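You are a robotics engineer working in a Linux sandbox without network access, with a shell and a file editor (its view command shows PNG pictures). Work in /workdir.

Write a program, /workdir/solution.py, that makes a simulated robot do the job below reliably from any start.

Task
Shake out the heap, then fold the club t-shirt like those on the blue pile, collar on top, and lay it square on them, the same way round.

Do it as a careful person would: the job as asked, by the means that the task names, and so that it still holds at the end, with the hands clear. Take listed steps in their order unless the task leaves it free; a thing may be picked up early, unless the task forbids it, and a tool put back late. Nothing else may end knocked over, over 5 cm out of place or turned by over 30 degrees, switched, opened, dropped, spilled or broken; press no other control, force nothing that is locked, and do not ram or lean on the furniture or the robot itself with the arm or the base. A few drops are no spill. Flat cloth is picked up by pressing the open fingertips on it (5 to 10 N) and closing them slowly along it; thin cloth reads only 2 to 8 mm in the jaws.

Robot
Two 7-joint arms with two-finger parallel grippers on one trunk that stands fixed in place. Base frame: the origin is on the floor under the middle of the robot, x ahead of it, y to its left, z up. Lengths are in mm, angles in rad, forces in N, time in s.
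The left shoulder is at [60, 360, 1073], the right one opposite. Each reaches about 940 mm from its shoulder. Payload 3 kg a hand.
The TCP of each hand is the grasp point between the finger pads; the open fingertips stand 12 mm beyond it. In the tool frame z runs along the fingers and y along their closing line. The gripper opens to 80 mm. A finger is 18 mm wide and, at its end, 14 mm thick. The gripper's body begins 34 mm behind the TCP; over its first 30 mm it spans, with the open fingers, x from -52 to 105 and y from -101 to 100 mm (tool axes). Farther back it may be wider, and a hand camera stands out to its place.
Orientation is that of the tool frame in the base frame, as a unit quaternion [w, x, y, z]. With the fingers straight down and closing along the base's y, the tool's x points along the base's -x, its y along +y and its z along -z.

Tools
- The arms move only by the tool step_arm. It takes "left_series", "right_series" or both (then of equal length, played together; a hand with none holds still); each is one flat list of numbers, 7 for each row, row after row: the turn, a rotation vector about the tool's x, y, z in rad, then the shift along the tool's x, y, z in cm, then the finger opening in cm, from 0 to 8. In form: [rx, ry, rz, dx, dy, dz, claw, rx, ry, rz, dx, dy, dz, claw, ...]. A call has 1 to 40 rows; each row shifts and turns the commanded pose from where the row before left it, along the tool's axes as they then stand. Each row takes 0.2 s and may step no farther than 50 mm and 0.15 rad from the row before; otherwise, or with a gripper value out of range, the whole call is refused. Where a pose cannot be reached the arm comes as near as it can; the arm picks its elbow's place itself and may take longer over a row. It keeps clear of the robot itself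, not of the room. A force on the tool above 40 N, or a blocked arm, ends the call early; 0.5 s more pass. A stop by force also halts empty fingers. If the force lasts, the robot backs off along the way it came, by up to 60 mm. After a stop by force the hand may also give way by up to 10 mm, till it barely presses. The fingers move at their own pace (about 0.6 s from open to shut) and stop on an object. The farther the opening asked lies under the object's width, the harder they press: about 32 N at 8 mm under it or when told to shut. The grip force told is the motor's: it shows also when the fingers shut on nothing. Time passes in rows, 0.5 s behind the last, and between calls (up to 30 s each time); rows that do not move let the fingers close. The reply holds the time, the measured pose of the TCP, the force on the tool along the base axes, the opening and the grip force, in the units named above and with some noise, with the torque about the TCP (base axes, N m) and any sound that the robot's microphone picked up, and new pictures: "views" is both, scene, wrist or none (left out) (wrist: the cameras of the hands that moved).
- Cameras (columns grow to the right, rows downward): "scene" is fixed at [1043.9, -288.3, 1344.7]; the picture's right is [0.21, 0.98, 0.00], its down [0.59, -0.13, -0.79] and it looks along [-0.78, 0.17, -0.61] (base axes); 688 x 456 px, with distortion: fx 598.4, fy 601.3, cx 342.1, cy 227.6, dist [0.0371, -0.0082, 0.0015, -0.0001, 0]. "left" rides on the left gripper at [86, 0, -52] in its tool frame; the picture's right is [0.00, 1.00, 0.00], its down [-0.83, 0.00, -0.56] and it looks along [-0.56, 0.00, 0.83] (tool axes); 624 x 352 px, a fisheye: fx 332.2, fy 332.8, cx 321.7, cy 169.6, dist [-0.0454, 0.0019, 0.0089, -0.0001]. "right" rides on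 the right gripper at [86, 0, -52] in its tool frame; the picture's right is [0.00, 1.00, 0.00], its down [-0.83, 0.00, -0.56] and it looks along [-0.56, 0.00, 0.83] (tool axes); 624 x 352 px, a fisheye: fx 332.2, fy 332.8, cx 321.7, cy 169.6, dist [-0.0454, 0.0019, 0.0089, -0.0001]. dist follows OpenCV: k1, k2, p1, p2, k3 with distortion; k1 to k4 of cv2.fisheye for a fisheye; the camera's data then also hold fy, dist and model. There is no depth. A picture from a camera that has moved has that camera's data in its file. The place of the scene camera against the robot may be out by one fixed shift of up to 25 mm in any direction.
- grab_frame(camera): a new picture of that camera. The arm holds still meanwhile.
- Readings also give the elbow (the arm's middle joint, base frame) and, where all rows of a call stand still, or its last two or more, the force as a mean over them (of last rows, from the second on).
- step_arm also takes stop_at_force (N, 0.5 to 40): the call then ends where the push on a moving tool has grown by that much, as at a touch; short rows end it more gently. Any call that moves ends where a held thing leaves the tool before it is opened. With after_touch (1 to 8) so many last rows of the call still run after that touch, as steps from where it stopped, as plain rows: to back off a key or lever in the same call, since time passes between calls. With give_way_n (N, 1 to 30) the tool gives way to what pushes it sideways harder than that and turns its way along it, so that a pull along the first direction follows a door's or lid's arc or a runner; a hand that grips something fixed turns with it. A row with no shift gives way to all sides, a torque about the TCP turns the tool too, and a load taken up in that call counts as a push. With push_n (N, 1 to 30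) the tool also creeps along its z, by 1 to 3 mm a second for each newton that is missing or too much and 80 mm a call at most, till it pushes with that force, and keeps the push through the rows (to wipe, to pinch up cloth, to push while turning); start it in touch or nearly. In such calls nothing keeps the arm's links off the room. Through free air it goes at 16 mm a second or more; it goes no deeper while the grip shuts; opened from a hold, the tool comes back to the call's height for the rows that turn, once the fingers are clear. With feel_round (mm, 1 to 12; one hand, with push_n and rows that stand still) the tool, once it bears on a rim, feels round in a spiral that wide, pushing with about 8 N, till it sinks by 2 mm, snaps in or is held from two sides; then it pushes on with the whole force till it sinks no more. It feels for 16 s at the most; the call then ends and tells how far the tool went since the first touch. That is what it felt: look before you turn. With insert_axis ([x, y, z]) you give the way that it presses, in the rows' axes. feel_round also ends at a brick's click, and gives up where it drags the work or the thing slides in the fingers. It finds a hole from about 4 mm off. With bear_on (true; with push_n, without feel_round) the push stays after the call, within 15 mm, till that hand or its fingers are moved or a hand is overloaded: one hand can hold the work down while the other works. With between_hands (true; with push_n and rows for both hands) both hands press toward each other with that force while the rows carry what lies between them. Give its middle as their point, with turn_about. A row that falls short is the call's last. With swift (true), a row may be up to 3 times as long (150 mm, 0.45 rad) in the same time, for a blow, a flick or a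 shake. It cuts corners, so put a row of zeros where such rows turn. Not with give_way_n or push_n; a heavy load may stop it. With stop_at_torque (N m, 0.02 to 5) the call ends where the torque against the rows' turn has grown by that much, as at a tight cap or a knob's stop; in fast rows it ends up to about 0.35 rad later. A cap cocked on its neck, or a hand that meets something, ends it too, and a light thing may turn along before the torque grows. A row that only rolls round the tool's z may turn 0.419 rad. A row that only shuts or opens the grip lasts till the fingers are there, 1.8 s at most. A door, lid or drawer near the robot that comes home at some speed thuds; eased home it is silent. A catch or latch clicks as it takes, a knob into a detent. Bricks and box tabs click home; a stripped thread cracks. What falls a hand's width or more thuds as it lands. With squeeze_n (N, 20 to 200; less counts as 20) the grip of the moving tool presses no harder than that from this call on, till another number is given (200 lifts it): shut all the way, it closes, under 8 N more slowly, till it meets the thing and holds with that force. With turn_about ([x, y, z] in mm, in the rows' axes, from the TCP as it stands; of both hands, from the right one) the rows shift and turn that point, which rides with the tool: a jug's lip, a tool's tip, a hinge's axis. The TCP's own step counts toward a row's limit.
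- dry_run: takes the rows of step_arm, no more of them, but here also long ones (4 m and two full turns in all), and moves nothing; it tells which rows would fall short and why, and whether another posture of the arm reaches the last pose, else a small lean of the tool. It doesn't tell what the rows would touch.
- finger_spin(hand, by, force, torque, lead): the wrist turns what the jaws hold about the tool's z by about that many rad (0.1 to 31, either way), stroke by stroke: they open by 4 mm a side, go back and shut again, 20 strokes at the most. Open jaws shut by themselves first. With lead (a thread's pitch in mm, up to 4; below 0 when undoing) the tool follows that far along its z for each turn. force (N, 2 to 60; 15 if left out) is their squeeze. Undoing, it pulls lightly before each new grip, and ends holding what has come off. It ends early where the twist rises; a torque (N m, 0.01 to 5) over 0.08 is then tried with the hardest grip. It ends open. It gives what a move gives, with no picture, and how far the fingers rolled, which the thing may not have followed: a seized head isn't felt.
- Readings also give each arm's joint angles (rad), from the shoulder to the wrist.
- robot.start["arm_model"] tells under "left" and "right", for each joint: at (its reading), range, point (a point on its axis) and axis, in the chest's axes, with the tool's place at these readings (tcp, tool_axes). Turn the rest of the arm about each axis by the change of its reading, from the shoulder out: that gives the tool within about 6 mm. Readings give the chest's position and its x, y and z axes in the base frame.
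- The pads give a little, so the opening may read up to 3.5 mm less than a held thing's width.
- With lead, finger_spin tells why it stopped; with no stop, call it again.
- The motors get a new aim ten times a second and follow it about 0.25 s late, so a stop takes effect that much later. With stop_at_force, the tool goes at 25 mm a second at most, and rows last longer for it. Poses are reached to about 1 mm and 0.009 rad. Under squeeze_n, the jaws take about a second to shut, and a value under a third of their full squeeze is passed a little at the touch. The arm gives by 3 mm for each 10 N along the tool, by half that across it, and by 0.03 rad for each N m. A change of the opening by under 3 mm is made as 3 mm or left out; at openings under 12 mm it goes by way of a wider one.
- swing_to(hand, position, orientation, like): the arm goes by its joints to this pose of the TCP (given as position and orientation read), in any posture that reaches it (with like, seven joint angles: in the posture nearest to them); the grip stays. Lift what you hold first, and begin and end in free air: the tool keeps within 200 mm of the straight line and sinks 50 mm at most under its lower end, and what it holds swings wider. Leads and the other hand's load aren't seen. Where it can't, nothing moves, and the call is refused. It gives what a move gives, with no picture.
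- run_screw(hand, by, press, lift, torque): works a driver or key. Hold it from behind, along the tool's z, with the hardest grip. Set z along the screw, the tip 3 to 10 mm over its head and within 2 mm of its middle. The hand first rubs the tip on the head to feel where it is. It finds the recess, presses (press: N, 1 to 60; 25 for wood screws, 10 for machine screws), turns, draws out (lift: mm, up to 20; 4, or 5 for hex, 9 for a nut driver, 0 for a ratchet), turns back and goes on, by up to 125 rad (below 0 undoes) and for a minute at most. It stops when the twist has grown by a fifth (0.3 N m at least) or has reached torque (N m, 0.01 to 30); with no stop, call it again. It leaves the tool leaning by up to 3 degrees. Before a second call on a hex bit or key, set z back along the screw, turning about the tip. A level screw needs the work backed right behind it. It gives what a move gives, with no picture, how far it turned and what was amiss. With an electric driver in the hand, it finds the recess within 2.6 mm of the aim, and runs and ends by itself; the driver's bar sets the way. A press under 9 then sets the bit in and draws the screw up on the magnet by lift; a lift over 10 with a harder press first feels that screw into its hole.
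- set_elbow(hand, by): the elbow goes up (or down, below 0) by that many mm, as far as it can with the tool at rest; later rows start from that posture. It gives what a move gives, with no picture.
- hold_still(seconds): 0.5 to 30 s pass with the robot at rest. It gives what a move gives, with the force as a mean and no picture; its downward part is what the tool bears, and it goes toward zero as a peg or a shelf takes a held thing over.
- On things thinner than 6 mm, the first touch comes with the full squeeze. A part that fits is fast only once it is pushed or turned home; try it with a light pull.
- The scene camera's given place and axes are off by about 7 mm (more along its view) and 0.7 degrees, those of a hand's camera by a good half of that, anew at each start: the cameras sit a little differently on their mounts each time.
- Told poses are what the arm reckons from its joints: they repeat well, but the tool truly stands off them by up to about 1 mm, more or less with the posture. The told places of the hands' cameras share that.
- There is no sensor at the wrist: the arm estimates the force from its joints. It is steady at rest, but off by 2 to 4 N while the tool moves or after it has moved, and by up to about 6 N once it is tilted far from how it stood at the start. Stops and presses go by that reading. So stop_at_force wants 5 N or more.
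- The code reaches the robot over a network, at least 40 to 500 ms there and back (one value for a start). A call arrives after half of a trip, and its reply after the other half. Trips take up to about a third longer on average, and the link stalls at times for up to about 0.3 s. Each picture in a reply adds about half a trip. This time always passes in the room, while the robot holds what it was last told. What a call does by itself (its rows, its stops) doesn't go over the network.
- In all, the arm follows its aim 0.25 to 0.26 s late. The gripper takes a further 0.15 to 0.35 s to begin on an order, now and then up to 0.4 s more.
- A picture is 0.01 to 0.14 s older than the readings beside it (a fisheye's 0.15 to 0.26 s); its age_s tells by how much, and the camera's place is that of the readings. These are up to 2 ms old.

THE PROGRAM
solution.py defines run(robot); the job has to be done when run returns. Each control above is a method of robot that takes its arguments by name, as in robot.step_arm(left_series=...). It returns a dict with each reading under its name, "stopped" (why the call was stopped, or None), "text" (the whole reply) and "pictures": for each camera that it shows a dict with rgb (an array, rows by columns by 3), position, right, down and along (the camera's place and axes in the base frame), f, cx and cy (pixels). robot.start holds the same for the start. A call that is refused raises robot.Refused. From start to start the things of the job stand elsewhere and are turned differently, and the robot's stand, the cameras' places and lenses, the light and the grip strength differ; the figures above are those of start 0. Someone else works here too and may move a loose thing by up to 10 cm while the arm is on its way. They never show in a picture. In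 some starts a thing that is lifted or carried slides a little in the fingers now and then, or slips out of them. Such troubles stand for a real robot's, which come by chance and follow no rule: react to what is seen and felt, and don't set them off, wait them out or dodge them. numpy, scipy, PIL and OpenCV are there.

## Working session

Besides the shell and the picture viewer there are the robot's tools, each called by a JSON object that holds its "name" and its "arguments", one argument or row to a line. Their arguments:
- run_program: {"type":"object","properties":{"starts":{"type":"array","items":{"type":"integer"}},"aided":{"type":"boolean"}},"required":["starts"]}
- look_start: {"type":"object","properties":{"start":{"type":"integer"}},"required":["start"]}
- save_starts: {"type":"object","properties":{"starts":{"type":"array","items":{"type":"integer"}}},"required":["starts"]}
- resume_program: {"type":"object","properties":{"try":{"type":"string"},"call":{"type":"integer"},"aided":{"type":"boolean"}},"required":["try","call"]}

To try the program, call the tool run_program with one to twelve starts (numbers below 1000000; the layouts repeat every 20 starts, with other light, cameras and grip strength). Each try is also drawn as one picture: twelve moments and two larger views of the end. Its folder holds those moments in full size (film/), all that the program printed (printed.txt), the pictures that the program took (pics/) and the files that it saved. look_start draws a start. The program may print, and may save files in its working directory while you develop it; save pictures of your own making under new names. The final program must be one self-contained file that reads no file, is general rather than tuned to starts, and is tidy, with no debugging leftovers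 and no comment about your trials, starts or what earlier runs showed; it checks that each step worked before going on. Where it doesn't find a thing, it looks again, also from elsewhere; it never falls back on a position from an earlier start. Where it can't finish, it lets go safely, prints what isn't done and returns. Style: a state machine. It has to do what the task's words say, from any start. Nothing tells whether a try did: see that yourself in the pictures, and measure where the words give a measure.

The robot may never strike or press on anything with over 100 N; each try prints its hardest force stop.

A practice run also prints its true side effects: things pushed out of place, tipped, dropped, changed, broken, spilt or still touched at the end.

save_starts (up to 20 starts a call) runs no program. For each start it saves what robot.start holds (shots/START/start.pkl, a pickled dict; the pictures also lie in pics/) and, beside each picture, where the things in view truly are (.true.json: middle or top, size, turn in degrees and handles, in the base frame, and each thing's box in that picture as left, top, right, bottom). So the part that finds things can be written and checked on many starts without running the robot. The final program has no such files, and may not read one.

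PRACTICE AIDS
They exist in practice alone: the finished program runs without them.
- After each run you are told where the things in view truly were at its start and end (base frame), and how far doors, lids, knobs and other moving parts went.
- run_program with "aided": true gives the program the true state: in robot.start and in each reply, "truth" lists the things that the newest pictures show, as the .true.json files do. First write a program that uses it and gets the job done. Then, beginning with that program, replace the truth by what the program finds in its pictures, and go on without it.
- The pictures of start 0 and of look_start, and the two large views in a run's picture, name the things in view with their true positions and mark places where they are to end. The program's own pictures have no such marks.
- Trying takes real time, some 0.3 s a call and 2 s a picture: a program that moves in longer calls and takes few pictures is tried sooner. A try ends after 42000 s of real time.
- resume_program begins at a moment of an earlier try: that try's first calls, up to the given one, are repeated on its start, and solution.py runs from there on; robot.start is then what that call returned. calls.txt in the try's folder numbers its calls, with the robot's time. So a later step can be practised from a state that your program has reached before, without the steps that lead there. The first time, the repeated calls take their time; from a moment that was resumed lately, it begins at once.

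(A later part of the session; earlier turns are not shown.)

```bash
        a.move({h: a.pos(h) + (0, SIDE[h] * max(longest - span, 20) / 2, 0) for h in HANDS}, step=15)
        self.carry(HANDS, stop_at_force=5)
        a.move({h: a.pos(h) - (0, SIDE[h] * 8, 0) for h in HANDS})
        self.shake(HANDS)
''')
swap(P,'lay_out','''
    def lay_out(self, depth, lagging=None):
        """Lowers the hanging shirt in front of the table and draws it up over the edge, away from
        the robot, which smooths it. The lagging hand stops a little short of the other."""
        a = self.arms
        y, lag = {h: a.pos(h)[1] for h in HANDS}, {h: 45 * (h == lagging) for h in HANDS}
        reach = {h: SHOULDER[h][0] + np.sqrt(LAY_REACH ** 2 - (y[h] - SHOULDER[h][1]) ** 2) for h in HANDS}
        end = min(TABLE_NEAR + 20 + depth, *(reach[h] + lag[h] for h in HANDS))
        for height in (depth + 40, depth - 100):
            a.move({h: (350, y[h], TABLE + height) for h in HANDS})
        a.move({h: (end - lag[h] - 65, y[h], TABLE + 75) for h in HANDS}, step=42)
        self.put_down({h: V(end - lag[h], y[h], TABLE + 24) for h in HANDS}, V(1, 0))
''')
swap(P,'fold_over','')
edit(P,'''        self.hang(335, 590)
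        self.lay_out(335, LAY_X + 40)''','''        self.hang(LAY_Y, 335, 590)
        self.lay_out(335)''')
swap(P,'spread','''
    def spread(self):
        """Shakes and lays out the shirt by its best pair of corners, until it lies open and face up."""
        shirt = self.see_shirt()
        self.shirt_pose = pose = shirt.locate()
        if shirt.lies_open(pose):
            return self.fold_near_side
        hold = min(shirt.holds(pose), key=lambda hold: hold.cost + 10 * self.taken[-4:].count(hold.part), default=None)
        if not hold or hold.cost > 190 or shirt.share < (0.6 if len(self.taken) > 6 else 0.42):
            return self.begin_again
        self.taken.append(hold.part)
        self.pinch_pair(hold.places)
        self.hang(-55, hold.depth, 500)
        self.lay_out(hold.depth, hold.hem_hand if hold.part == 'sleeve' else None)
        return self.spread
''')
s=open(P).read()
a=s.index('    def fold_line(self, pose):'); b=s.index('    def bring_pile')
s=s[:a]+'''    def fold_near_side(self):
        """Lifts the shirt on the line of the near fold, so that this side falls onto its back, and
        trails it down towards the robot."""
        a = self.arms
        self.pinch_pair(self.shirt.near_fold(self.shirt_pose))
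        self.swing_pair(V(720, -130, TABLE + 420), 90, norm(a.span()) + 4)
        for x, height in ((890, 350), (540, 72)):
            a.move({h: (x, a.pos(h)[1], TABLE + height) for h in HANDS}, step=40)
        self.put_down({h: V(475, a.pos(h)[1], TABLE + 24) for h in HANDS}, V(-1, 0))
        return self.fold_far_side

    def fold_far_side(self):
        """Checks the first fold. Then peels the shirt up by the line of the far fold, until that
        side hangs free, and lays it back over it."""
        a, shirt, far = self.arms, self.see_shirt(), SIDE[hem_hand(self.shirt_pose)]
        if not shirt.face_up:
            return self.spread
        pose = fit_outline(outline(OPEN_HALF, FOLDED_HALF) * (1, far), shirt.mask, V(-10, -5, 0, 5, 10) - 90 * far)
        edge, crooked = shirt.side_line(pose, -far)
        u, v = to_local(pose, shirt.emblem)
        half = abs(v - np.interp(u, (0, 440), edge))
        line = edge + far * (np.clip(2 * half, 2 * FOLD - 9, 2 * FOLD + 12) + BEND + 2 * V(HEM_FOLD - FOLD, 0))
        bare = shirt.distance(to_table(pose, np.linspace((25, line[0] + 22 * far), (400, line[1] + 12 * far), 10))).max()
        errors = [crooked, half - FOLD, u - EMBLEM[0], max(bare, 0), shirt.misfit(pose, COLLAR),
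                  shirt.misfit(pose, np.linspace((0, -70), (0, 70), 6))]
        if not within(errors, (14, 22, 30, 8, 22, 22)):
            return self.spread
        self.shirt_pose, places, outward = pose, shirt.fold_places(pose, *line), far * towards(pose[2] + 90)
        self.pinch_pair(places, slide=-18 * outward)
        for inward, height in ((60, 85), (165, 150), (120, 85), (65, 42)):
            a.move({h: at(p - inward * outward, TABLE + height) for h, p in places.items()}, step=30)
        self.put_down({h: at(p - 18 * outward, TABLE + 26) for h, p in places.items()}, outward)
        return self.check_strip

    def check_strip(self):
        """The strip must be straight, as wide as the pile and have the collar and the emblem in its middle."""
        shirt, strip = self.see_shirt(z=TABLE + 7), outline(FOLDED_HALF, FOLDED_HALF)
        if not shirt.face_up:
            return self.spread
        self.shirt_pose = pose = fit_outline(strip, shirt.mask, self.shirt_pose[2] + V(-8, 0, 8))
        local = to_local(pose, shirt.points)
        beyond = np.r_[local.max(0) - (NECK[0], FOLD), -FOLD - local[:, 1].min()].clip(0)
        missing = shirt.distance(to_table(pose, along_edges(strip))).max()
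        errors = [*beyond, missing, *to_local(pose, shirt.emblem) - EMBLEM]
        return self.bring_pile if within(errors, (16, 16, 16, 26, 30, 18)) else self.spread

'''+s[b:]
open(P,'w').write(s)
swap(P,'lay_on_pile','''
    def lay_on_pile(self):
        """Lifts the strip by the line of its last fold, so that its halves hang back to back, and
        trails it onto the pile from the far edge to the near one, collar on top."""
        a, pose, pile, half = self.arms, self.shirt_pose, self.board, FOLD - 20
        neck = to_local(pose, self.shirt.points)[:, 0].max()
        self.pinch({h: to_table(pose, (neck - LENGTH - BEND, SIDE[h] * half)) for h in HANDS},
                   dict.fromkeys(HANDS, wrap(pose[2] + 90, 0, 180)), floor=TABLE + 3)

        def over(u, height):
            return {h: at(to_table(pile, (u, SIDE[h] * half)), PILE_TOP + height) for h in HANDS}

        a.shift(HANDS, at(70 * towards(pose[2]), 170), step=35)
        a.shift(HANDS, (0, 0, 130), step=35)
        self.swing_pair(at(to_table(pile, (60, 0)), PILE_TOP + LENGTH + 40), pile[2] + 90, 2 * half, step=35)
        a.move(over(130, LENGTH + 25), step=20)
        self.carry(HANDS)
        a.move(over(130, LENGTH + 5), step=15)
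        a.move(over(-50, 72), step=25)
        self.put_down(over(18 - LENGTH / 2, 28), -towards(pile[2]))
        self.placed = True
        return self.check_result
''')
EOF
python3 lab/mk7.py && python3 - <<'EOF'
import sys; sys.path.insert(0,'/workdir/tools')
from ed import *
edit('/workdir/sim/cloth.py',"PAT=dict(hem=(180,0),pit=(180,282),cuff=(209,250),tip=(268,350),sh=(152,422),neck=(54,465),fd=55,bd=18)","PAT=dict(hem=(166,0),pit=(167,276),cuff=(200,263),tip=(265,342),sh=(152,417),neck=(56,465),fd=55,bd=15)")
edit('/workdir/tools/tail.py',"('fold_first_side',)","('fold_near_side',)",
"        elif name == 'lies_open': print('  open', r, _r(self.errors))\n","        elif name == 'holds': r = sorted(r, key=lambda h: h.cost); print('  holds', *[_r(h[:3]) for h in r[:4]], r and _r([r[0].places]))\n",
""", _r(self.errors) if name in ('spread', 'check_first_side', 'check_strip') else ''""","",
"_trace(Shirt, 'locate')","""_trace(Shirt, 'locate'); _trace(Shirt, 'holds')
_within = within
def within(errors, limits):
    r = _within(errors, limits); print('  check', _sys._getframe(1).f_code.co_name, r, np.round(errors).astype(int).tolist(), limits); return r""",
"'lies_open see_pile","'see_pile","fold_first_side check_first_side fold_other_side","fold_near_side fold_far_side")
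EOF
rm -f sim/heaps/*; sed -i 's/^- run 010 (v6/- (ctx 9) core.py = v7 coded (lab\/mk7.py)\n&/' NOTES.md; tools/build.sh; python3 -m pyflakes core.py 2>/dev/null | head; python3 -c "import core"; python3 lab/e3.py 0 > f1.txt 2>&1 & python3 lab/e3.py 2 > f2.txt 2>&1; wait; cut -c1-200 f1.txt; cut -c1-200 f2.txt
```

```text
 #1 look n6 2+0.7 l[540,30,1212]e0 g80.0 q0.1,1.7 r[539,-231,1213]e1 g80.0 q0.1,1.6 
  own [[791,117,741],[459,117,741],[403,-221,684],[890,-224,741],[625,-347,741]] None
  fit [626. 124. 269.] up share 0.87
  check lies_open True [3, 10, 5, 1, 5, -1] (18, 22, 20, 24, 45, 35)
== spread -> fold_near_side t2 r6
 #2 pinch n17 7+1.9 l[516,100,774]e1 g2.0 q-0.1,0.4 r[501,-290,774]e0 g3.0 q-0.0,0.2 
 #3 car2 n32 14+0.9 l[475,67,764]e1 g2.0 q0.1,0.8 r[475,-327,764]e0 g3.0 q0.0,0.7 
== fold_near_side -> fold_far_side t14 r19
 #4 look n17 19+1.5 l[540,30,1212]e0 g80.0 q0.1,1.7 r[539,-231,1212]e1 g80.0 q0.0,1.6 
  own [[695,106,743],[427,80,741],[566,-260,741],[822,-226,741],[568,-370,743]] None
  check fold_far_side True [7, 9, -5, 0, 14, 13] (14, 22, 30, 8, 22, 22)
 #5 pinch n17 25+1.8 l[610,83,774]e0 g2.0 q-0.1,0.5 r[666,-303,774]e1 g2.8 q0.1,0.5 
 #6 car2 n17 29+0.9 l[610,83,766]e0 g2.0 q-0.3,0.1 r[665,-303,766]e0 g2.8 q0.1,-0.0 
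== fold_far_side -> check_strip t29 r32
 #7 look n17 34+1.5 l[540,30,1212]e1 g80.0 q0.1,1.7 r[539,-230,1212]e0 g80.0 q0.1,1.6 
  own [[678,57,743],[440,94,741],[567,-251,741],[608,-235,741],[594,-357,745]] None
  check check_strip False [0, 26, 22, 26, -7, 28] (16, 16, 16, 26, 30, 18)
== check_strip -> spread t34 r37
 #8 look n2 35+1.1 l[539,30,1212]e0 g80.0 q0.1,1.7 r[540,-231,1212]e1 g80.0 q0.1,1.6 
  own [[678,57,743],[440,94,741],[567,-251,741],[608,-235,741],[594,-357,745]] None
  fit [602.  98. 276.] up share 0.54
  check lies_open False [7, 29, 44, 13, 43, 6] (18, 22, 20, 24, 45, 35)
  holds [130,shoulder,left] [202,sleeve,left] [291,shoulder,left] [362,sleeve,left] [{l:[456,75],r:[502,-313]}]
 #9 pinch n16 40+1.9 l[457,75,774]e1 g2.0 q0.0,0.3 r[501,-312,774]e1 g2.6 q0.0,0.2 
 #10 car2 n9 43+0.9 l[480,133,1195]e0 g2.0 q-0.0,1.4 r[479,-243,1194]e1 g2.6 q0.0,1.4 
 #11 car2 n5 46+2.1 l[480,184,1195]e11 g2.0 q-0.0,1.4 r[480,-295,1195]e10 g2.6 q-0.0,1.4 in row 5 (right hand): the force on the tool changed by as muc
 #12 car2 n10 49+0.9 l[480,176,1195]e0 g2.0 q-0.0,1.4 r[480,-286,1195]e1 g2.6 q-0.0,1.4 
 #13 car2 n22 54+0.9 l[840,176,764]e1 g2.0 q0.0,0.5 r[839,-287,764]e1 g2.6 q-0.0,0.4 
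== spread -> spread t54 r55
 #14 look n18 59+1.4 l[540,30,1212]e0 g80.0 q0.1,1.7 r[539,-231,1212]e1 g80.0 q0.1,1.6 
  own [[605,122,744],[808,119,764],[739,-149,755],[536,-217,741],[808,-311,743]] None
  fit [764. 158. 276.] down share 0.69
  holds [36,sleeve,left] [51,shoulder,left] [208,shoulder,left] [287,sleeve,left] [{l:[623,105],r:[562,-207]}]
 #15 pinch n18 65+1.9 l[624,106,774]e0 g2.0 q-0.0,0.5 r[563,-207,774]e1 g2.0 q0.3,0.4 
 #16 car2 n11 68+0.9 l[480,97,1275]e1 g2.0 q0.0,1.6 r[480,-207,1275]e0 g2.0 q0.0,1.6 
 #17 car2 n7 72+3.0 l[480,182,1275]e14 g2.0 q-0.0,1.6 r[480,-291,1275]e14 g2.0 q-0.0,1.6 in row 7 (right hand): the force on the tool changed by as muc
 #18 car2 n10 75+0.9 l[480,173,1275]e0 g2.0 q-0.0,1.6 r[480,-284,1275]e1 g2.0 q-0.0,1.6 
 #19 car2 n24 81+0.9 l[826,174,764]e1 g2.0 q0.0,0.4 r[871,-284,765]e1 g2.0 q-0.0,0.5 
== spread -> spread t81 r77
 #20 look n19 86+1.4 l[539,30,1212]e1 g80.0 q0.1,1.7 r[539,-230,1213]e1 g80.0 q0.1,1.6 
  own [[807,69,760],[691,173,762],[494,-87,741],[917,-141,772],[695,-263,742]] None
  fit [831. 113. 246.] up share 0.64
  check lies_open False [9, 15, 88, 53, 59, -24] (18, 22, 20, 24, 45, 35)
  holds [175,sleeve,left] [193,shoulder,left] [{l:[699,155],r:[519,-85]}]
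 #21 pinch n21 92+1.9 l[699,154,774]e1 g3.2 q-0.1,0.7 r[519,-85,774]e0 g2.4 q-0.2,0.4 
 #22 car2 n13 96+0.9 l[480,87,1275]e0 g3.2 q0.0,1.6 r[480,-198,1275]e0 g2.4 q0.0,1.6 
 #23 car2 n8 99+1.9 l[480,149,1275]e46 g3.2 q-0.0,1.6 r[480,-259,1276]e46 g2.4 q-0.0,1.6 in row 6 (right hand): the force on the tool changed by as muc
 #24 car2 n10 102+0.9 l[480,141,1276]e1 g3.2 q-0.0,1.6 r[480,-251,1275]e0 g2.4 q0.0,1.6 
 #25 car2 n23 108+0.9 l[822,141,764]e0 g3.2 q-0.0,0.4 r[868,-251,764]e0 g2.4 q-0.0,0.5 
== spread -> spread t108 r97
 #26 look n19 113+1.5 l[539,30,1212]e1 g80.0 q0.1,1.7 r[539,-230,1212]e0 g80.0 q0.0,1.6 
  own [[675,121,781],[788,47,764],[823,-150,749],[468,-124,742],[697,-289,741]] None
  fit [783. 174. 260.] down share 0.71
  holds [94,sleeve,left] [102,shoulder,left] [{l:[683,128],r:[495,-117]}]
 #27 pinch n19 119+1.8 l[683,128,774]e0 g5.7 q-0.0,0.6 r[575,-195,774]e0 g2.0 q0.5,0.4 
 #28 car2 n10 122+0.9 l[480,107,1195]e0 g5.7 q0.0,1.4 r[480,-217,1196]e1 g2.0 q0.0,1.4 
 #29 car2 n6 124+1.5 l[480,148,1196]e47 g5.7 q-0.0,1.4 r[480,-258,1195]e47 g2.0 q0.0,1.4 in row 4 (left hand): the force on the tool changed by as much
 #30 car2 n10 127+0.9 l[480,140,1195]e1 g5.7 q0.0,1.4 r[480,-250,1195]e0 g2.0 q0.0,1.4 
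 #31 car2 n22 132+0.9 l[840,140,763]e1 g5.7 q-0.0,0.5 r[840,-251,764]e1 g2.0 q-0.1,0.4 
== spread -> spread t132 r119
 #32 look n19 138+1.4 l[540,30,1212]e1 g80.0 q0.1,1.7 r[540,-230,1212]e1 g80.0 q0.1,1.6 
  own [[848,121,780],[699,193,752],[564,-103,757],[750,-202,757],[743,-282,742]] None
  fit [844. 179. 256.] up share 0.66
  check lies_open False [20, 41, 6, 3, 19, -14] (18, 22, 20, 24, 45, 35)
  holds [92,shoulder,left] [142,sleeve,left] [{l:[705,168],r:[609,-174]}]
 #33 pinch n18 143+1.9 l[705,168,773]e1 g3.5 q-0.0,0.7 r[608,-174,774]e0 g2.6 q0.4,0.5 
 #34 car2 n10 146+0.9 l[480,116,1194]e1 g3.5 q0.0,1.4 r[480,-225,1195]e0 g2.6 q-0.0,1.4 
 #35 car2 n6 149+1.7 l[479,162,1194]e33 g3.5 q0.0,1.4 r[480,-272,1195]e33 g2.6 q-0.0,1.4 in row 4 (left hand): the force on the tool changed by as much
 #36 car2 n10 152+0.9 l[480,154,1194]e1 g3.5 q0.0,1.4 r[480,-264,1195]e0 g2.6 q-0.0,1.4 
 #37 car2 n22 157+0.9 l[840,154,764]e0 g3.5 q-0.0,0.5 r[840,-264,764]e1 g2.6 q-0.0,0.4 
== spread -> spread t157 r137
 #38 look n18 162+1.5 l[540,29,1212]e1 g80.0 q0.1,1.7 r[540,-229,1213]e1 g80.0 q0.1,1.6 
  own [[697,139,772],[834,105,753],[798,-142,767],[499,-136,748],[735,-291,744]] None
  fit [802. 175. 263.] down share 0.66
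  holds [90,sleeve,left] [98,shoulder,left] [196,shoulder,left] [275,sleeve,left] [{l:[699,127],r:[529,-130]}]
 #39 pinch n20 168+1.8 l[699,128,774]e1 g6.5 q-0.1,0.7 r[529,-130,774]e1 g2.6 q-0.2,0.4 
 #40 car2 n13 172+0.9 l[481,92,1275]e1 g6.5 q0.0,1.6 r[480,-201,1275]e0 g2.6 q0.0,1.6 
 #41 car2 n7 174+1.4 l[481,134,1275]e61 g6.5 q-0.0,1.6 r[480,-244,1275]e62 g2.6 q0.0,1.6 in row 4 (left hand): the force on the tool changed by as much
 #42 car2 n10 177+0.9 l[480,126,1275]e1 g6.5 q0.0,1.6 r[480,-236,1275]e1 g2.6 q0.0,1.6 
 #43 car2 n23 183+0.9 l[820,127,764]e1 g6.5 q-0.0,0.4 r[866,-236,764]e1 g2.6 q-0.0,0.5 
== spread -> spread t183 r155
 #44 look n19 188+1.5 l[539,30,1212]e0 g80.0 q0.1,1.7 r[540,-230,1213]e0 g80.0 q0.0,1.6 
  own [[824,110,763],[729,173,743],[525,-68,785],[943,-211,773],[696,-258,741]] None
  fit [824. 197. 253.] up share 0.76
  check lies_open False [54, 44, 4, 11, 1, -17] (18, 22, 20, 24, 45, 35)
  holds [122,shoulder,left] [134,shoulder,left] [195,sleeve,left] [{l:[728,185],r:[574,-146]}]
 #45 pinch n19 194+1.8 l[728,185,774]e1 g5.5 q-0.0,0.7 r[574,-146,774]e0 g3.0 q0.8,0.6 
 #46 car2 n11 197+0.9 l[480,121,1195]e1 g5.5 q0.0,1.4 r[480,-230,1195]e1 g3.0 q0.5,1.5 
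 #47 car2 n5 199+1.5 l[480,155,1195]e40 g5.5 q0.0,1.4 r[480,-266,1195]e40 g3.0 q0.5,1.5 in row 3 (right hand): the force on the tool changed by as muc
 #48 car2 n10 202+0.9 l[480,146,1195]e0 g5.5 q0.0,1.4 r[481,-256,1195]e1 g3.0 q0.7,1.6 
 #49 car2 n22 207+0.9 l[840,147,764]e0 g5.5 q-0.0,0.5 r[840,-257,764]e1 g3.0 q1.3,0.7 
== spread -> spread t207 r173
 #50 look n18 212+1.4 l[539,30,1213]e1 g80.0 q0.1,1.7 r[540,-230,1213]e1 g80.0 q-0.0,1.6 
  own [[731,161,764],[838,99,753],[767,-192,745],[510,-103,750],[727,-279,741]] None
  fit [841. 179. 257.] down share 0.64
  holds [87,sleeve,left] [92,shoulder,left] [196,shoulder,left] [279,sleeve,left] [{l:[726,148],r:[539,-96]}]
 #51 pinch n21 218+1.9 l[726,148,775]e1 g5.9 q-0.1,0.7 r[539,-95,775]e1 g2.2 q0.2,0.4 
 #52 car2 n13 222+0.9 l[480,91,1275]e1 g5.9 q0.0,1.6 r[480,-200,1275]e1 g2.2 q-0.1,1.6 
 #53 car2 n7 224+1.1 l[480,127,1276]e68 g5.9 q0.0,1.6 r[480,-237,1275]e68 g2.2 q-0.1,1.6 in row 3 (left hand): the force on the tool changed by as much
 #54 car2 n10 227+0.9 l[479,119,1276]e1 g5.9 q0.0,1.6 r[480,-228,1275]e1 g2.2 q-0.1,1.6 
 #55 car2 n23 233+0.9 l[819,119,763]e1 g5.9 q-0.0,0.4 r[864,-228,765]e1 g2.2 q0.1,0.5 
== spread -> spread t233 r194
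 #56 look n19 238+1.4 l[539,30,1212]e0 g80.0 q0.1,1.7 r[539,-230,1213]e1 g80.0 q0.0,1.6 
  own [[896,121,764],[760,140,743],[511,-55,747],[908,-197,768],[685,-257,741]] None
  fit [811. 200. 253.] up share 0.76
  check lies_open False [94, 88, 5, 4, 4, -17] (18, 22, 20, 24, 45, 35)
  holds [153,shoulder,left] [186,sleeve,left] [{l:[751,164],r:[561,-143]}]
 #57 pinch n20 244+1.9 l[752,164,773]e1 g4.5 q-0.1,0.8 r[561,-142,774]e1 g2.4 q0.9,0.6 
 #58 car2 n12 247+1.0 l[479,118,1195]e1 g4.5 q0.0,1.4 r[480,-228,1195]e0 g2.4 q0.5,1.5 
 #59 car2 n6 250+1.4 l[480,157,1195]e38 g4.5 q0.0,1.4 r[480,-267,1195]e38 g2.4 q0.5,1.5 in row 4 (left hand): the force on the tool changed by as much
 #60 car2 n10 253+0.9 l[480,149,1195]e0 g4.5 q0.0,1.4 r[480,-258,1196]e1 g2.4 q0.7,1.7 
 #61 car2 n22 258+0.9 l[840,148,764]e1 g4.5 q-0.0,0.5 r[840,-259,764]e1 g2.4 q1.3,0.7 
== spread -> spread t258 r212
 #62 look n18 263+1.4 l[539,30,1212]e0 g80.0 q0.1,1.7 r[540,-230,1212]e1 g80.0 q-0.0,1.6 
  own [[735,161,756],[857,111,755],[765,-149,745],[558,-98,743],[721,-271,741]] None
  fit [865. 179. 251.] down share 0.63
  holds [93,shoulder,left] [139,sleeve,left] [{l:[741,156],r:[600,-154]}]
 #63 pinch n19 269+1.9 l[741,156,773]e1 g4.7 q-0.0,0.8 r[600,-154,775]e1 g2.8 q0.7,0.6 
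 #64 car2 n11 272+1.0 l[480,107,1195]e1 g4.7 q0.0,1.4 r[481,-217,1195]e1 g2.8 q0.5,1.5 
 #65 car2 n6 275+1.5 l[480,148,1195]e47 g4.7 q0.0,1.4 r[481,-258,1195]e47 g2.8 q0.5,1.5 in row 4 (right hand): the force on the tool changed by as muc
 #66 car2 n10 278+0.9 l[480,140,1194]e1 g4.7 q0.0,1.4 r[481,-250,1195]e0 g2.8 q0.7,1.6 
 #67 car2 n22 283+0.9 l[840,140,764]e1 g4.7 q-0.0,0.5 r[840,-250,764]e1 g2.8 q1.3,0.7 
== spread -> spread t283 r230
 #68 look n19 288+1.5 l[539,30,1213]e1 g80.0 q0.1,1.7 r[539,-231,1212]e1 g80.0 q-0.0,1.6 
  own [[811,77,761],[768,133,751],[560,-114,742],[825,-167,745],[763,-285,743]] None
  fit [870. 157. 258.] up share 0.61
  check lies_open False [32, 83, 32, 3, 40, -12] (18, 22, 20, 24, 45, 35)
  holds [173,shoulder,left] [177,sleeve,left] [316,shoulder,left] [381,sleeve,left] [{l:[754,145],r:[650,-204]}]
 #69 pinch n20 294+1.8 l[754,145,774]e0 g7.1 q-0.1,0.8 r[581,-131,774]e1 g3.0 q1.0,0.7 
 #70 car2 n13 298+0.9 l[480,99,1275]e1 g7.1 q0.0,1.6 r[479,-211,1275]e1 g3.0 q0.5,1.7 
 #71 car2 n7 300+1.3 l[479,141,1274]e54 g7.1 q0.0,1.6 r[479,-251,1275]e54 g3.0 q0.5,1.7 in row 4 (right hand): the force on the tool changed by as muc
 #72 car2 n10 303+0.9 l[480,133,1275]e1 g7.1 q0.0,1.6 r[480,-243,1275]e0 g3.0 q0.6,1.8 
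 #73 car2 n23 309+1.0 l[822,133,765]e1 g7.1 q-0.0,0.4 r[866,-244,764]e1 g3.0 q1.2,0.7 
== spread -> spread t309 r250
 #74 look n19 314+1.4 l[540,30,1214]e1 g80.0 q0.1,1.7 r[540,-230,1213]e0 g80.0 q0.0,1.6 
  own [[740,166,753],[866,96,754],[883,-208,753],[544,-72,742],[709,-250,751]] None
  fit [853. 201. 257.] down share 0.68
  holds [106,sleeve,left] [108,shoulder,left] [{l:[752,160],r:[555,-71]}]
 #75 pinch n21 320+1.9 l[753,160,775]e1 g4.5 q-0.1,0.8 r[554,-71,774]e1 g3.2 q0.2,0.5 
 #76 car2 n13 324+0.9 l[480,89,1276]e1 g4.5 q0.0,1.6 r[480,-200,1275]e1 g3.2 q-0.0,1.6 
 #77 car2 n8 326+1.1 l[481,131,1276]e64 g4.5 q0.0,1.6 r[480,-241,1275]e64 g3.2 q-0.1,1.6 in row 4 (right hand): the force on the tool changed by as muc
 #78 car2 n10 329+0.8 l[480,123,1275]e1 g4.5 q0.0,1.6 r[480,-233,1275]e1 g3.2 q-0.0,1.6 
 #79 car2 n23 335+1.0 l[820,123,764]e1 g4.5 q-0.0,0.4 r[865,-233,764]e1 g3.2 q0.1,0.5 
== spread -> spread t335 r270
 #80 look n19 340+1.4 l[539,30,1212]e1 g80.0 q0.1,1.7 r[540,-229,1212]e1 g80.0 q0.0,1.6 
  own [[747,108,783],[739,145,742],[519,-94,741],[903,-159,757],[740,-257,741]] None
  fit [799. 197. 265.] up share 0.59
  check lies_open False [64, 96, 38, 3, 22, -5] (18, 22, 20, 24, 45, 35)
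  holds [199,shoulder,left] [206,sleeve,left] [{l:[708,145],r:[622,-188]}]
== spread -> begin_again t340 r273
== begin_again -> hang_from_tip t340 r273
 #81 pinch n24 347+2.4 l[400,450,1120]e0 g80.0 q-0.2,1.3 r[542,-102,774]e1 g3.0 q0.0,0.4 
 #82 car2 n14 351+0.9 r[630,-109,1370]e1 g3.0 q0.0,1.7 
 #83 car2 n9 354+0.9 r[631,-110,1369]e1 g3.0 q0.0,1.7 
 #84 car2 n25 360+1.0 r[800,-420,830]e1 g3.0 q0.1,0.9 
== hang_from_tip -> stretch_ends t360 r286
 #85 look n12 363+0.8 l[540,-39,1212]e1 g80.0 q0.1,1.7 
  own [[623,-92,761],[665,-202,790],[776,-417,835],[593,-190,754],[668,-328,744]] None
== stretch_ends -> hang_from_tip t363 r290
 #86 pinch n29 371+2.9 l[626,-103,774]e0 g4.1 q-0.1,0.8 r[400,-370,1120]e0 g40.0 q-0.0,1.3 
 #87 car2 n14 375+0.9 l[630,-110,1370]e1 g4.1 q-0.0,1.1 
 #88 car2 n9 378+0.9 l[630,-110,1369]e1 g4.1 q-0.0,1.1 
 #89 car2 n25 384+0.9 l[800,200,830]e0 g4.1 q0.0,1.0 
== hang_from_tip -> stretch_ends t384 r307
 #90 look n7 386+0.9 r[540,-180,1212]e1 g80.0 q0.1,1.6 
  own [[798,210,852],[706,109,754],[595,-105,745],[739,-18,753],[658,-93,743]] None
== stretch_ends -> hang_from_tip t386 r310
 #91 pinch n35 396+2.9 l[400,450,1120]e1 g40.0 q-0.1,1.2 r[657,-138,774]e0 g3.7 q0.4,0.6 
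 #92 car2 n18 400+0.9 r[630,-110,1369]e1 g3.7 q0.0,1.7 
 #93 car2 n9 403+0.9 r[630,-110,1370]e1 g3.7 q0.0,1.7 
 #94 car2 n25 409+0.9 r[800,-420,830]e0 g3.7 q0.2,0.9 
== hang_from_tip -> stretch_ends t409 r329
 #95 look n12 412+0.9 l[539,-40,1213]e1 g80.0 q-0.0,1.7 
  own [[517,-127,741],[588,-244,773],[820,-438,799],[714,-171,759],[759,-333,790]] None
 #96 pinch n14 417+1.7 l[533,-128,774]e0 g4.7 q-0.3,0.7 r[800,-420,830]e0 g3.7 q0.1,0.9 
 #97 car2 n11 420+0.9 l[480,82,1130]e1 g4.7 q0.1,1.2 r[480,-302,1129]e1 g3.7 q-0.0,1.2 
 #98 car2 n7 423+1.7 l[480,135,1130]e50 g4.7 q0.1,1.2 r[480,-354,1130]e51 g3.7 q-0.1,1.2 in row 4 (left hand): the force on the tool changed by as much
 #99 car2 n10 426+0.9 l[480,127,1130]e1 g4.7 q0.0,1.2 r[480,-346,1130]e1 g3.7 q-0.0,1.2 
 #100 car2 n19 431+0.9 l[776,127,764]e1 g4.7 q-0.2,0.3 r[775,-346,764]e0 g3.7 q0.1,0.2 
== stretch_ends -> spread t431 r348
 #101 look n19 436+1.4 l[539,29,1213]e1 g80.0 q0.1,1.7 r[540,-230,1213]e0 g80.0 q0.1,1.6 
  own [[774,111,748],[645,-21,741],[722,-343,741],[613,-87,752],[689,-262,759]] None
  fit [1079.  -83.  181.] down share 0.41
  holds [488,hem,right] [488,hem,left] [{r:[784,-307],l:[798,99]}]
== spread -> begin_again t436 r352
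== begin_again -> hang_from_tip t436 r352
 #102 pinch n25 443+2.5 l[400,449,1120]e1 g80.0 q-0.2,1.3 r[729,-317,774]e0 g3.7 q-0.0,0.7 
 #103 car2 n15 447+0.9 r[630,-110,1370]e1 g3.7 q-0.0,1.7 
 #104 car2 n9 450+0.9 r[631,-110,1370]e1 g3.7 q-0.0,1.7 
 #105 car2 n25 456+0.9 r[800,-420,830]e1 g3.7 q0.1,0.9 
Traceback (most recent call last):
  File "/workdir/lab/e3.py", line 16, in <module>
    j.run(j.spread)
    ~~~~~^^^^^^^^^^
  File "/workdir/dev.py", line 1079, in run
    state = state()
  File "/workdir/dev.py", line 1114, in g
    r = f(self, *a, **k); L = self.arms.reply if cls is Job else None
< truncated lines 199-445 >
...hirt is not where it should be
 #99 recover n3 335+1.5 l[539,30,1302]e1 g40.0 q0.1,2.0 r[539,-230,1302]e0 g40.0 q0.0,1.9 
 #100 look n3 336+0.7 l[538,30,1212]e2 g80.0 q0.1,1.7 r[539,-229,1213]e1 g80.0 q0.0,1.6 
  own [[563,109,761],[420,80,623],[549,-201,741],[768,-184,741],[521,-333,746]] None
  fit [452. 114. 278.] up share 0.65
  check lies_open True [0, 9, 19, 5, 17, 8] (18, 22, 20, 24, 45, 35)
Trying again: the shirt is not where it should be
 #101 recover n3 338+1.6 l[539,30,1302]e1 g40.0 q0.1,2.0 r[540,-230,1302]e1 g40.0 q0.0,1.9 
 #102 look n3 339+0.7 l[539,30,1212]e1 g80.0 q0.1,1.7 r[540,-230,1212]e1 g80.0 q0.0,1.6 
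  own [[563,109,761],[420,80,623],[549,-201,741],[768,-184,741],[521,-333,746]] None
  fit [452. 114. 278.] up share 0.65
  check lies_open True [0, 9, 19, 5, 17, 8] (18, 22, 20, 24, 45, 35)
Trying again: the shirt is not where it should be
 #103 recover n3 342+1.5 l[539,30,1302]e1 g40.0 q0.1,2.0 r[539,-230,1302]e1 g40.0 q0.0,1.9 
 #104 look n3 343+0.8 l[539,31,1212]e1 g80.0 q0.1,1.7 r[540,-230,1212]e0 g80.0 q0.0,1.6 
  own [[563,109,761],[420,80,623],[549,-201,741],[768,-184,741],[521,-333,746]] None
  fit [452. 114. 278.] up share 0.65
  check lies_open True [0, 9, 19, 5, 17, 8] (18, 22, 20, 24, 45, 35)
Trying again: the shirt is not where it should be
 #105 recover n3 345+1.5 l[539,30,1302]e1 g40.0 q0.1,2.0 r[540,-230,1302]e0 g40.0 q0.0,1.9 
 #106 look n3 346+0.7 l[539,30,1212]e1 g80.0 q0.1,1.7 r[539,-230,1213]e1 g80.0 q0.0,1.6 
  own [[563,109,761],[420,80,623],[549,-201,741],[768,-184,741],[521,-333,746]] None
  fit [452. 114. 278.] up share 0.65
  check lies_open True [0, 9, 19, 5, 17, 8] (18, 22, 20, 24, 45, 35)
Trying again: the shirt is not where it should be
 #107 recover n3 348+1.5 l[539,30,1302]e1 g40.0 q0.1,2.0 r[540,-230,1302]e1 g40.0 q0.0,1.9 
 #108 look n3 350+0.8 l[539,30,1212]e1 g80.0 q0.1,1.7 r[539,-230,1213]e1 g80.0 q0.0,1.6 
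  own [[563,109,761],[420,80,623],[549,-201,741],[768,-184,741],[521,-333,746]] None
  fit [452. 114. 278.] up share 0.65
  check lies_open True [0, 9, 19, 5, 17, 8] (18, 22, 20, 24, 45, 35)
Trying again: the shirt is not where it should be
 #109 recover n3 352+1.5 l[539,30,1302]e1 g40.0 q0.1,2.0 r[539,-230,1302]e0 g40.0 q0.0,1.9 
 #110 look n3 353+0.7 l[539,30,1212]e1 g80.0 q0.1,1.7 r[540,-230,1213]e0 g80.0 q0.0,1.6 
  own [[563,109,761],[420,80,623],[549,-201,741],[768,-184,741],[521,-333,746]] None
  fit [453. 114. 278.] up share 0.65
  check lies_open True [0, 9, 19, 5, 17, 8] (18, 22, 20, 24, 45, 35)
Trying again: the shirt is not where it should be
 #111 recover n3 355+1.5 l[539,30,1302]e1 g40.0 q0.1,2.0 r[540,-230,1303]e0 g40.0 q0.0,1.9 
 #112 look n3 357+0.8 l[539,30,1212]e1 g80.0 q0.1,1.7 r[540,-229,1212]e1 g80.0 q0.0,1.6 
  own [[563,109,761],[420,80,623],[549,-201,741],[768,-184,741],[521,-333,746]] None
  fit [452. 114. 278.] up share 0.65
  check lies_open True [0, 9, 19, 2, 17, 8] (18, 22, 20, 24, 45, 35)
Trying again: the shirt is not where it should be
 #113 recover n3 359+1.5 l[538,30,1302]e1 g40.0 q0.1,2.0 r[539,-230,1302]e0 g40.0 q0.0,1.9 
 #114 look n3 360+0.7 l[539,30,1212]e1 g80.0 q0.1,1.7 r[539,-230,1212]e0 g80.0 q0.0,1.6 
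  own [[563,109,761],[420,80,623],[549,-201,741],[768,-184,741],[521,-333,746]] None
  fit [452. 114. 278.] up share 0.65
  check lies_open True [0, 9, 19, 5, 17, 8] (18, 22, 20, 24, 45, 35)
Trying again: the shirt is not where it should be
 #115 recover n3 362+1.6 l[539,31,1302]e1 g40.0 q0.1,2.0 r[540,-229,1302]e1 g40.0 q0.0,1.9 
 #116 look n3 364+0.7 l[539,30,1212]e1 g80.0 q0.1,1.7 r[539,-230,1213]e0 g80.0 q0.0,1.6 
  own [[563,109,761],[420,80,623],[549,-201,741],[768,-184,741],[521,-333,746]] None
  fit [452. 114. 278.] up share 0.65
  check lies_open True [0, 9, 19, 5, 17, 8] (18, 22, 20, 24, 45, 35)
Trying again: the shirt is not where it should be
 #117 recover n3 366+1.5 l[539,30,1302]e1 g40.0 q0.1,2.0 r[540,-230,1302]e0 g40.0 q0.0,1.9 
 #118 look n3 367+0.7 l[538,30,1212]e1 g80.0 q0.1,1.7 r[540,-230,1212]e1 g80.0 q0.0,1.6 
  own [[563,109,761],[420,80,623],[549,-201,741],[768,-184,741],[521,-333,746]] None
  fit [452. 114. 278.] up share 0.65
  check lies_open True [0, 9, 19, 2, 17, 8] (18, 22, 20, 24, 45, 35)
Trying again: the shirt is not where it should be
 #119 recover n3 369+1.6 l[539,30,1302]e1 g40.0 q0.1,2.0 r[540,-230,1303]e0 g40.0 q0.0,1.9 
 #120 look n3 370+0.7 l[539,30,1212]e1 g80.0 q0.1,1.7 r[539,-230,1213]e1 g80.0 q0.0,1.6 
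  own [[563,109,761],[420,80,623],[549,-201,741],[768,-184,741],[521,-333,746]] None
  fit [452. 114. 278.] up share 0.65
  check lies_open True [0, 9, 19, 5, 17, 8] (18, 22, 20, 24, 45, 35)
Trying again: the shirt is not where it should be
 #121 recover n3 373+1.5 l[539,30,1302]e1 g40.0 q0.1,2.0 r[540,-230,1302]e0 g40.0 q0.0,1.9 
 #122 look n3 374+0.8 l[539,30,1212]e1 g80.0 q0.1,1.7 r[540,-230,1213]e0 g80.0 q0.0,1.6 
  own [[563,109,761],[420,80,623],[549,-201,741],[768,-184,741],[521,-333,746]] None
  fit [452. 114. 278.] up share 0.65
  check lies_open True [0, 9, 19, 5, 17, 8] (18, 22, 20, 24, 45, 35)
Trying again: the shirt is not where it should be
 #123 recover n3 376+1.5 l[539,30,1303]e0 g40.0 q0.1,2.0 r[540,-230,1302]e0 g40.0 q0.0,1.9 
 #124 look n3 377+0.7 l[539,31,1212]e1 g80.0 q0.1,1.7 r[539,-230,1213]e0 g80.0 q0.0,1.6 
  own [[563,109,761],[420,80,623],[549,-201,741],[768,-184,741],[521,-333,746]] None
  fit [452. 114. 278.] up share 0.65
  check lies_open True [0, 9, 19, 5, 17, 8] (18, 22, 20, 24, 45, 35)
Trying again: the shirt is not where it should be
 #125 recover n3 380+1.5 l[539,30,1302]e1 g40.0 q0.1,2.0 r[539,-230,1302]e1 g40.0 q0.0,1.9 
 #126 look n3 381+0.8 l[538,31,1212]e2 g80.0 q0.1,1.7 r[540,-230,1213]e0 g80.0 q0.0,1.6 
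  own [[563,109,761],[420,80,623],[549,-201,741],[768,-184,741],[521,-333,746]] None
  fit [452. 114. 278.] up share 0.65
  check lies_open True [0, 9, 19, 5, 17, 8] (18, 22, 20, 24, 45, 35)
Trying again: the shirt is not where it should be
 #127 recover n3 383+1.5 l[539,30,1302]e1 g40.0 q0.1,2.0 r[540,-230,1302]e0 g40.0 q0.0,1.9 
 #128 look n3 384+0.7 l[540,30,1212]e0 g80.0 q0.1,1.7 r[539,-230,1212]e0 g80.0 q0.0,1.6 
  own [[563,109,761],[420,80,623],[549,-201,741],[768,-184,741],[521,-333,746]] None
  fit [452. 114. 278.] up share 0.65
  check lies_open True [0, 9, 19, 5, 17, 8] (18, 22, 20, 24, 45, 35)
Trying again: the shirt is not where it should be
 #129 recover n3 386+1.5 l[539,30,1302]e1 g40.0 q0.1,2.0 r[539,-230,1303]e0 g40.0 q0.0,1.9 
 #130 look n3 388+0.8 l[539,30,1212]e0 g80.0 q0.1,1.7 r[539,-229,1212]e1 g80.0 q0.0,1.6 
  own [[563,109,761],[420,80,623],[549,-201,741],[768,-184,741],[521,-333,746]] None
  fit [452. 114. 278.] up share 0.65
  check lies_open True [0, 9, 19, 5, 17, 8] (18, 22, 20, 24, 45, 35)
Trying again: the shirt is not where it should be
 #131 recover n3 390+1.5 l[539,30,1302]e1 g40.0 q0.1,2.0 r[539,-229,1302]e1 g40.0 q0.0,1.9 
 #132 look n3 391+0.7 l[539,30,1212]e1 g80.0 q0.1,1.7 r[539,-229,1213]e1 g80.0 q0.0,1.6 
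  own [[563,109,761],[420,80,623],[549,-201,741],[768,-184,741],[521,-333,746]] None
  fit [452. 114. 278.] up share 0.65
  check lies_open True [0, 9, 19, 5, 17, 8] (18, 22, 20, 24, 45, 35)
Trying again: the shirt is not where it should be
 #133 recover n3 393+1.6 l[539,30,1302]e1 g40.0 q0.1,2.0 r[539,-230,1302]e1 g40.0 q0.0,1.9 
 #134 look n3 395+0.7 l[539,30,1212]e1 g80.0 q0.1,1.7 r[539,-230,1213]e0 g80.0 q0.0,1.6 
  own [[563,109,761],[420,80,623],[549,-201,741],[768,-184,741],[521,-333,746]] None
  fit [452. 114. 278.] up share 0.65
  check lies_open True [0, 9, 19, 5, 17, 8] (18, 22, 20, 24, 45, 35)
Trying again: the shirt is not where it should be
 #135 recover n3 397+1.5 l[539,30,1302]e1 g40.0 q0.1,2.0 r[539,-229,1303]e1 g40.0 q0.0,1.9 
 #136 look n3 398+0.7 l[539,30,1212]e1 g80.0 q0.1,1.7 r[540,-229,1213]e1 g80.0 q0.0,1.6 
  own [[563,109,761],[420,80,623],[549,-201,741],[768,-184,741],[521,-333,746]] None
  fit [452. 114. 278.] up share 0.65
  check lies_open True [0, 9, 19, 5, 17, 8] (18, 22, 20, 24, 45, 35)
Trying again: the shirt is not where it should be
 #137 recover n3 400+1.6 l[539,30,1302]e1 g40.0 q0.1,2.0 r[539,-230,1302]e1 g40.0 q0.0,1.9 
 #138 look n3 402+0.7 l[539,30,1212]e1 g80.0 q0.1,1.7 r[539,-229,1212]e1 g80.0 q0.0,1.6 
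  own [[563,109,761],[420,80,623],[549,-201,741],[768,-184,741],[521,-333,746]] None
  fit [452. 114. 278.] up share 0.65
  check lies_open True [0, 9, 19, 5, 17, 8] (18, 22, 20, 24, 45, 35)
Trying again: the shirt is not where it should be
 #139 recover n3 404+1.5 l[539,30,1302]e1 g40.0 q0.1,2.0 r[540,-230,1302]e0 g40.0 q0.0,1.9 
 #140 look n3 405+0.8 l[539,30,1212]e1 g80.0 q0.1,1.7 r[540,-230,1212]e1 g80.0 q0.0,1.6 
  own [[563,109,761],[420,80,623],[549,-201,741],[768,-184,741],[521,-333,746]] None
  fit [452. 114. 278.] up share 0.65
  check lies_open True [0, 9, 19, 5, 17, 8] (18, 22, 20, 24, 45, 35)
Trying again: the shirt is not where it should be
 #141 recover n3 407+1.5 l[539,30,1302]e1 g40.0 q0.1,2.0 r[539,-230,1302]e1 g40.0 q0.0,1.9 
 #142 look n3 408+0.7 l[539,30,1212]e1 g80.0 q0.1,1.7 r[540,-230,1213]e0 g80.0 q0.0,1.6 
  own [[563,109,761],[420,80,623],[549,-201,741],[768,-184,741],[521,-333,746]] None
  fit [452. 114. 278.] up share 0.65
  check lies_open True [0, 9, 19, 5, 17, 8] (18, 22, 20, 24, 45, 35)
Trying again: the shirt is not where it should be
 #143 recover n3 411+1.5 l[539,30,1302]e1 g40.0 q0.1,2.0 r[539,-230,1302]e0 g40.0 q0.0,1.9 
 #144 look n3 412+0.8 l[539,30,1212]e1 g80.0 q0.1,1.7 r[539,-230,1213]e0 g80.0 q0.0,1.6 
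  own [[563,109,761],[420,80,623],[549,-201,741],[768,-184,741],[521,-333,746]] None
  fit [452. 114. 278.] up share 0.65
  check lies_open True [0, 9, 19, 5, 17, 8] (18, 22, 20, 24, 45, 35)
Trying again: the shirt is not where it should be
 #145 recover n3 414+1.5 l[539,30,1302]e1 g40.0 q0.1,2.0 r[540,-230,1302]e0 g40.0 q0.0,1.9 
 #146 look n3 415+0.7 l[539,30,1212]e1 g80.0 q0.1,1.7 r[539,-230,1212]e1 g80.0 q0.0,1.6 
  own [[563,109,761],[420,80,623],[549,-201,741],[768,-184,741],[521,-333,746]] None
  fit [452. 114. 278.] up share 0.65
  check lies_open True [0, 9, 19, 5, 17, 8] (18, 22, 20, 24, 45, 35)
Trying again: the shirt is not where it should be
 #147 recover n3 418+1.6 l[539,30,1302]e1 g40.0 q0.1,2.0 r[540,-230,1303]e0 g40.0 q0.0,1.9 
 #148 look n3 419+0.7 l[539,30,1212]e1 g80.0 q0.1,1.7 r[540,-230,1213]e1 g80.0 q0.0,1.6 
  own [[563,109,761],[420,80,623],[549,-201,741],[768,-184,741],[521,-333,746]] None
  fit [452. 114. 278.] up share 0.65
  check lies_open True [0, 9, 19, 5, 17, 8] (18, 22, 20, 24, 45, 35)
Trying again: the shirt is not where it should be
 #149 recover n3 421+1.5 l[539,30,1303]e1 g40.0 q0.1,2.0 r[539,-230,1303]e0 g40.0 q0.0,1.9 
 #150 look n3 422+0.7 l[539,30,1212]e1 g80.0 q0.1,1.7 r[540,-230,1212]e0 g80.0 q0.0,1.6 
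  own [[563,109,761],[420,80,623],[549,-201,741],[768,-184,741],[521,-333,746]] None
  fit [452. 114. 278.] up share 0.65
  check lies_open True [0, 9, 19, 5, 17, 8] (18, 22, 20, 24, 45, 35)
Trying again: the shirt is not where it should be
 #151 recover n3 424+1.6 l[539,30,1302]e0 g40.0 q0.1,2.0 r[539,-230,1302]e0 g40.0 q0.0,1.9 
 #152 look n3 426+0.7 l[539,30,1212]e1 g80.0 q0.1,1.7 r[540,-230,1212]e0 g80.0 q0.0,1.6 
  own [[563,109,761],[420,80,623],[549,-201,741],[768,-184,741],[521,-333,746]] None
  fit [452. 114. 278.] up share 0.65
  check lies_open True [0, 9, 19, 5, 17, 8] (18, 22, 20, 24, 45, 35)
Trying again: the shirt is not where it should be
 #153 recover n3 428+1.5 l[538,30,1302]e1 g40.0 q0.1,2.0 r[539,-230,1302]e0 g40.0 q0.0,1.9 
 #154 look n3 429+0.8 l[539,31,1212]e1 g80.0 q0.1,1.7 r[540,-230,1212]e0 g80.0 q0.0,1.6 
  own [[563,109,761],[420,80,623],[549,-201,741],[768,-184,741],[521,-333,746]] None
  fit [452. 114. 278.] up share 0.65
  check lies_open True [0, 9, 19, 2, 17, 8] (18, 22, 20, 24, 45, 35)
Trying again: the shirt is not where it should be
 #155 recover n3 431+1.5 l[539,30,1302]e1 g40.0 q0.1,2.0 r[539,-230,1303]e0 g40.0 q0.0,1.9 
 #156 look n3 433+0.7 l[539,30,1211]e1 g80.0 q0.1,1.7 r[539,-230,1212]e1 g80.0 q0.0,1.6 
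  own [[563,109,761],[420,80,623],[549,-201,741],[768,-184,741],[521,-333,746]] None
  fit [452. 114. 278.] up share 0.65
  check lies_open True [0, 9, 19, 5, 17, 8] (18, 22, 20, 24, 45, 35)
Trying again: the shirt is not where it should be
 #157 recover n3 435+1.5 l[538,30,1302]e1 g40.0 q0.1,2.0 r[539,-230,1302]e0 g40.0 q0.0,1.9 
 #158 look n3 436+0.8 l[539,30,1212]e1 g80.0 q0.1,1.7 r[540,-230,1212]e0 g80.0 q0.0,1.6 
  own [[563,109,761],[420,80,623],[549,-201,741],[768,-184,741],[521,-333,746]] None
  fit [452. 114. 278.] up share 0.65
  check lies_open True [0, 9, 19, 5, 17, 8] (18, 22, 20, 24, 45, 35)
Trying again: the shirt is not where it should be
 #159 recover n3 438+1.5 l[538,30,1302]e1 g40.0 q0.1,2.0 r[539,-229,1303]e1 g40.0 q0.0,1.9 
 #160 look n3 440+0.7 l[539,30,1212]e1 g80.0 q0.1,1.7 r[540,-230,1213]e0 g80.0 q0.0,1.6 
  own [[563,109,761],[420,80,623],[549,-201,741],[768,-184,741],[521,-333,746]] None
  fit [452. 114. 278.] up share 0.65
  check lies_open True [0, 9, 19, 3, 17, 8] (18, 22, 20, 24, 45, 35)
Trying again: the shirt is not where it should be
 #161 recover n3 442+1.5 l[539,30,1302]e0 g40.0 q0.1,2.0 r[539,-230,1302]e1 g40.0 q0.0,1.9 
 #162 look n3 443+0.8 l[539,30,1212]e1 g80.0 q0.1,1.7 r[539,-230,1212]e0 g80.0 q0.0,1.6 
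  own [[563,109,761],[420,80,623],[549,-201,741],[768,-184,741],[521,-333,746]] None
  fit [452. 114. 278.] up share 0.65
  check lies_open True [0, 9, 19, 5, 17, 8] (18, 22, 20, 24, 45, 35)
Trying again: the shirt is not where it should be
 #163 recover n3 445+1.5 l[539,30,1302]e1 g40.0 q0.1,2.0 r[539,-229,1302]e1 g40.0 q0.0,1.9 
 #164 look n3 446+0.7 l[539,30,1212]e1 g80.0 q0.1,1.7 r[539,-230,1212]e1 g80.0 q0.0,1.6 
  own [[563,109,761],[420,80,623],[549,-201,741],[768,-184,741],[521,-333,746]] None
  fit [452. 114. 278.] up share 0.65
  check lies_open True [0, 9, 19, 5, 17, 8] (18, 22, 20, 24, 45, 35)
Trying again: the shirt is not where it should be
 #165 recover n3 449+1.6 l[539,31,1302]e1 g40.0 q0.1,2.0 r[540,-230,1302]e1 g40.0 q0.0,1.9 
 #166 look n3 450+0.7 l[539,30,1212]e1 g80.0 q0.1,1.7 r[540,-230,1212]e1 g80.0 q0.0,1.6 
  own [[563,109,761],[420,80,623],[549,-201,741],[768,-184,741],[521,-333,746]] None
  fit [453. 114. 278.] up share 0.65
  check lies_open True [0, 9, 19, 5, 17, 8] (18, 22, 20, 24, 45, 35)
Trying again: the shirt is not where it should be
 #167 recover n3 452+1.5 l[539,30,1302]e1 g40.0 q0.1,2.0 r[539,-230,1303]e1 g40.0 q0.0,1.9 
Traceback (most recent call last):
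  File "/workdir/lab/e3.py", line 16, in <module>
    j.run(j.spread)
    ~~~~~^^^^^^^^^^
  File "/workdir/dev.py", line 1079, in run
    state = state()
  File "/workdir/dev.py", line 1070, in recover
    a.play()
    ~~~~~~^^
  File "/workdir/dev.py", line 1105, in _noisy_play
    if L['t'] > _LIMIT + _noisy_play.t0: raise SystemError('practice limit')
                                         ^^^^^^^^^^^^^^^^^^^^^^^^^^^^^^^^^^^
SystemError: practice limit
```

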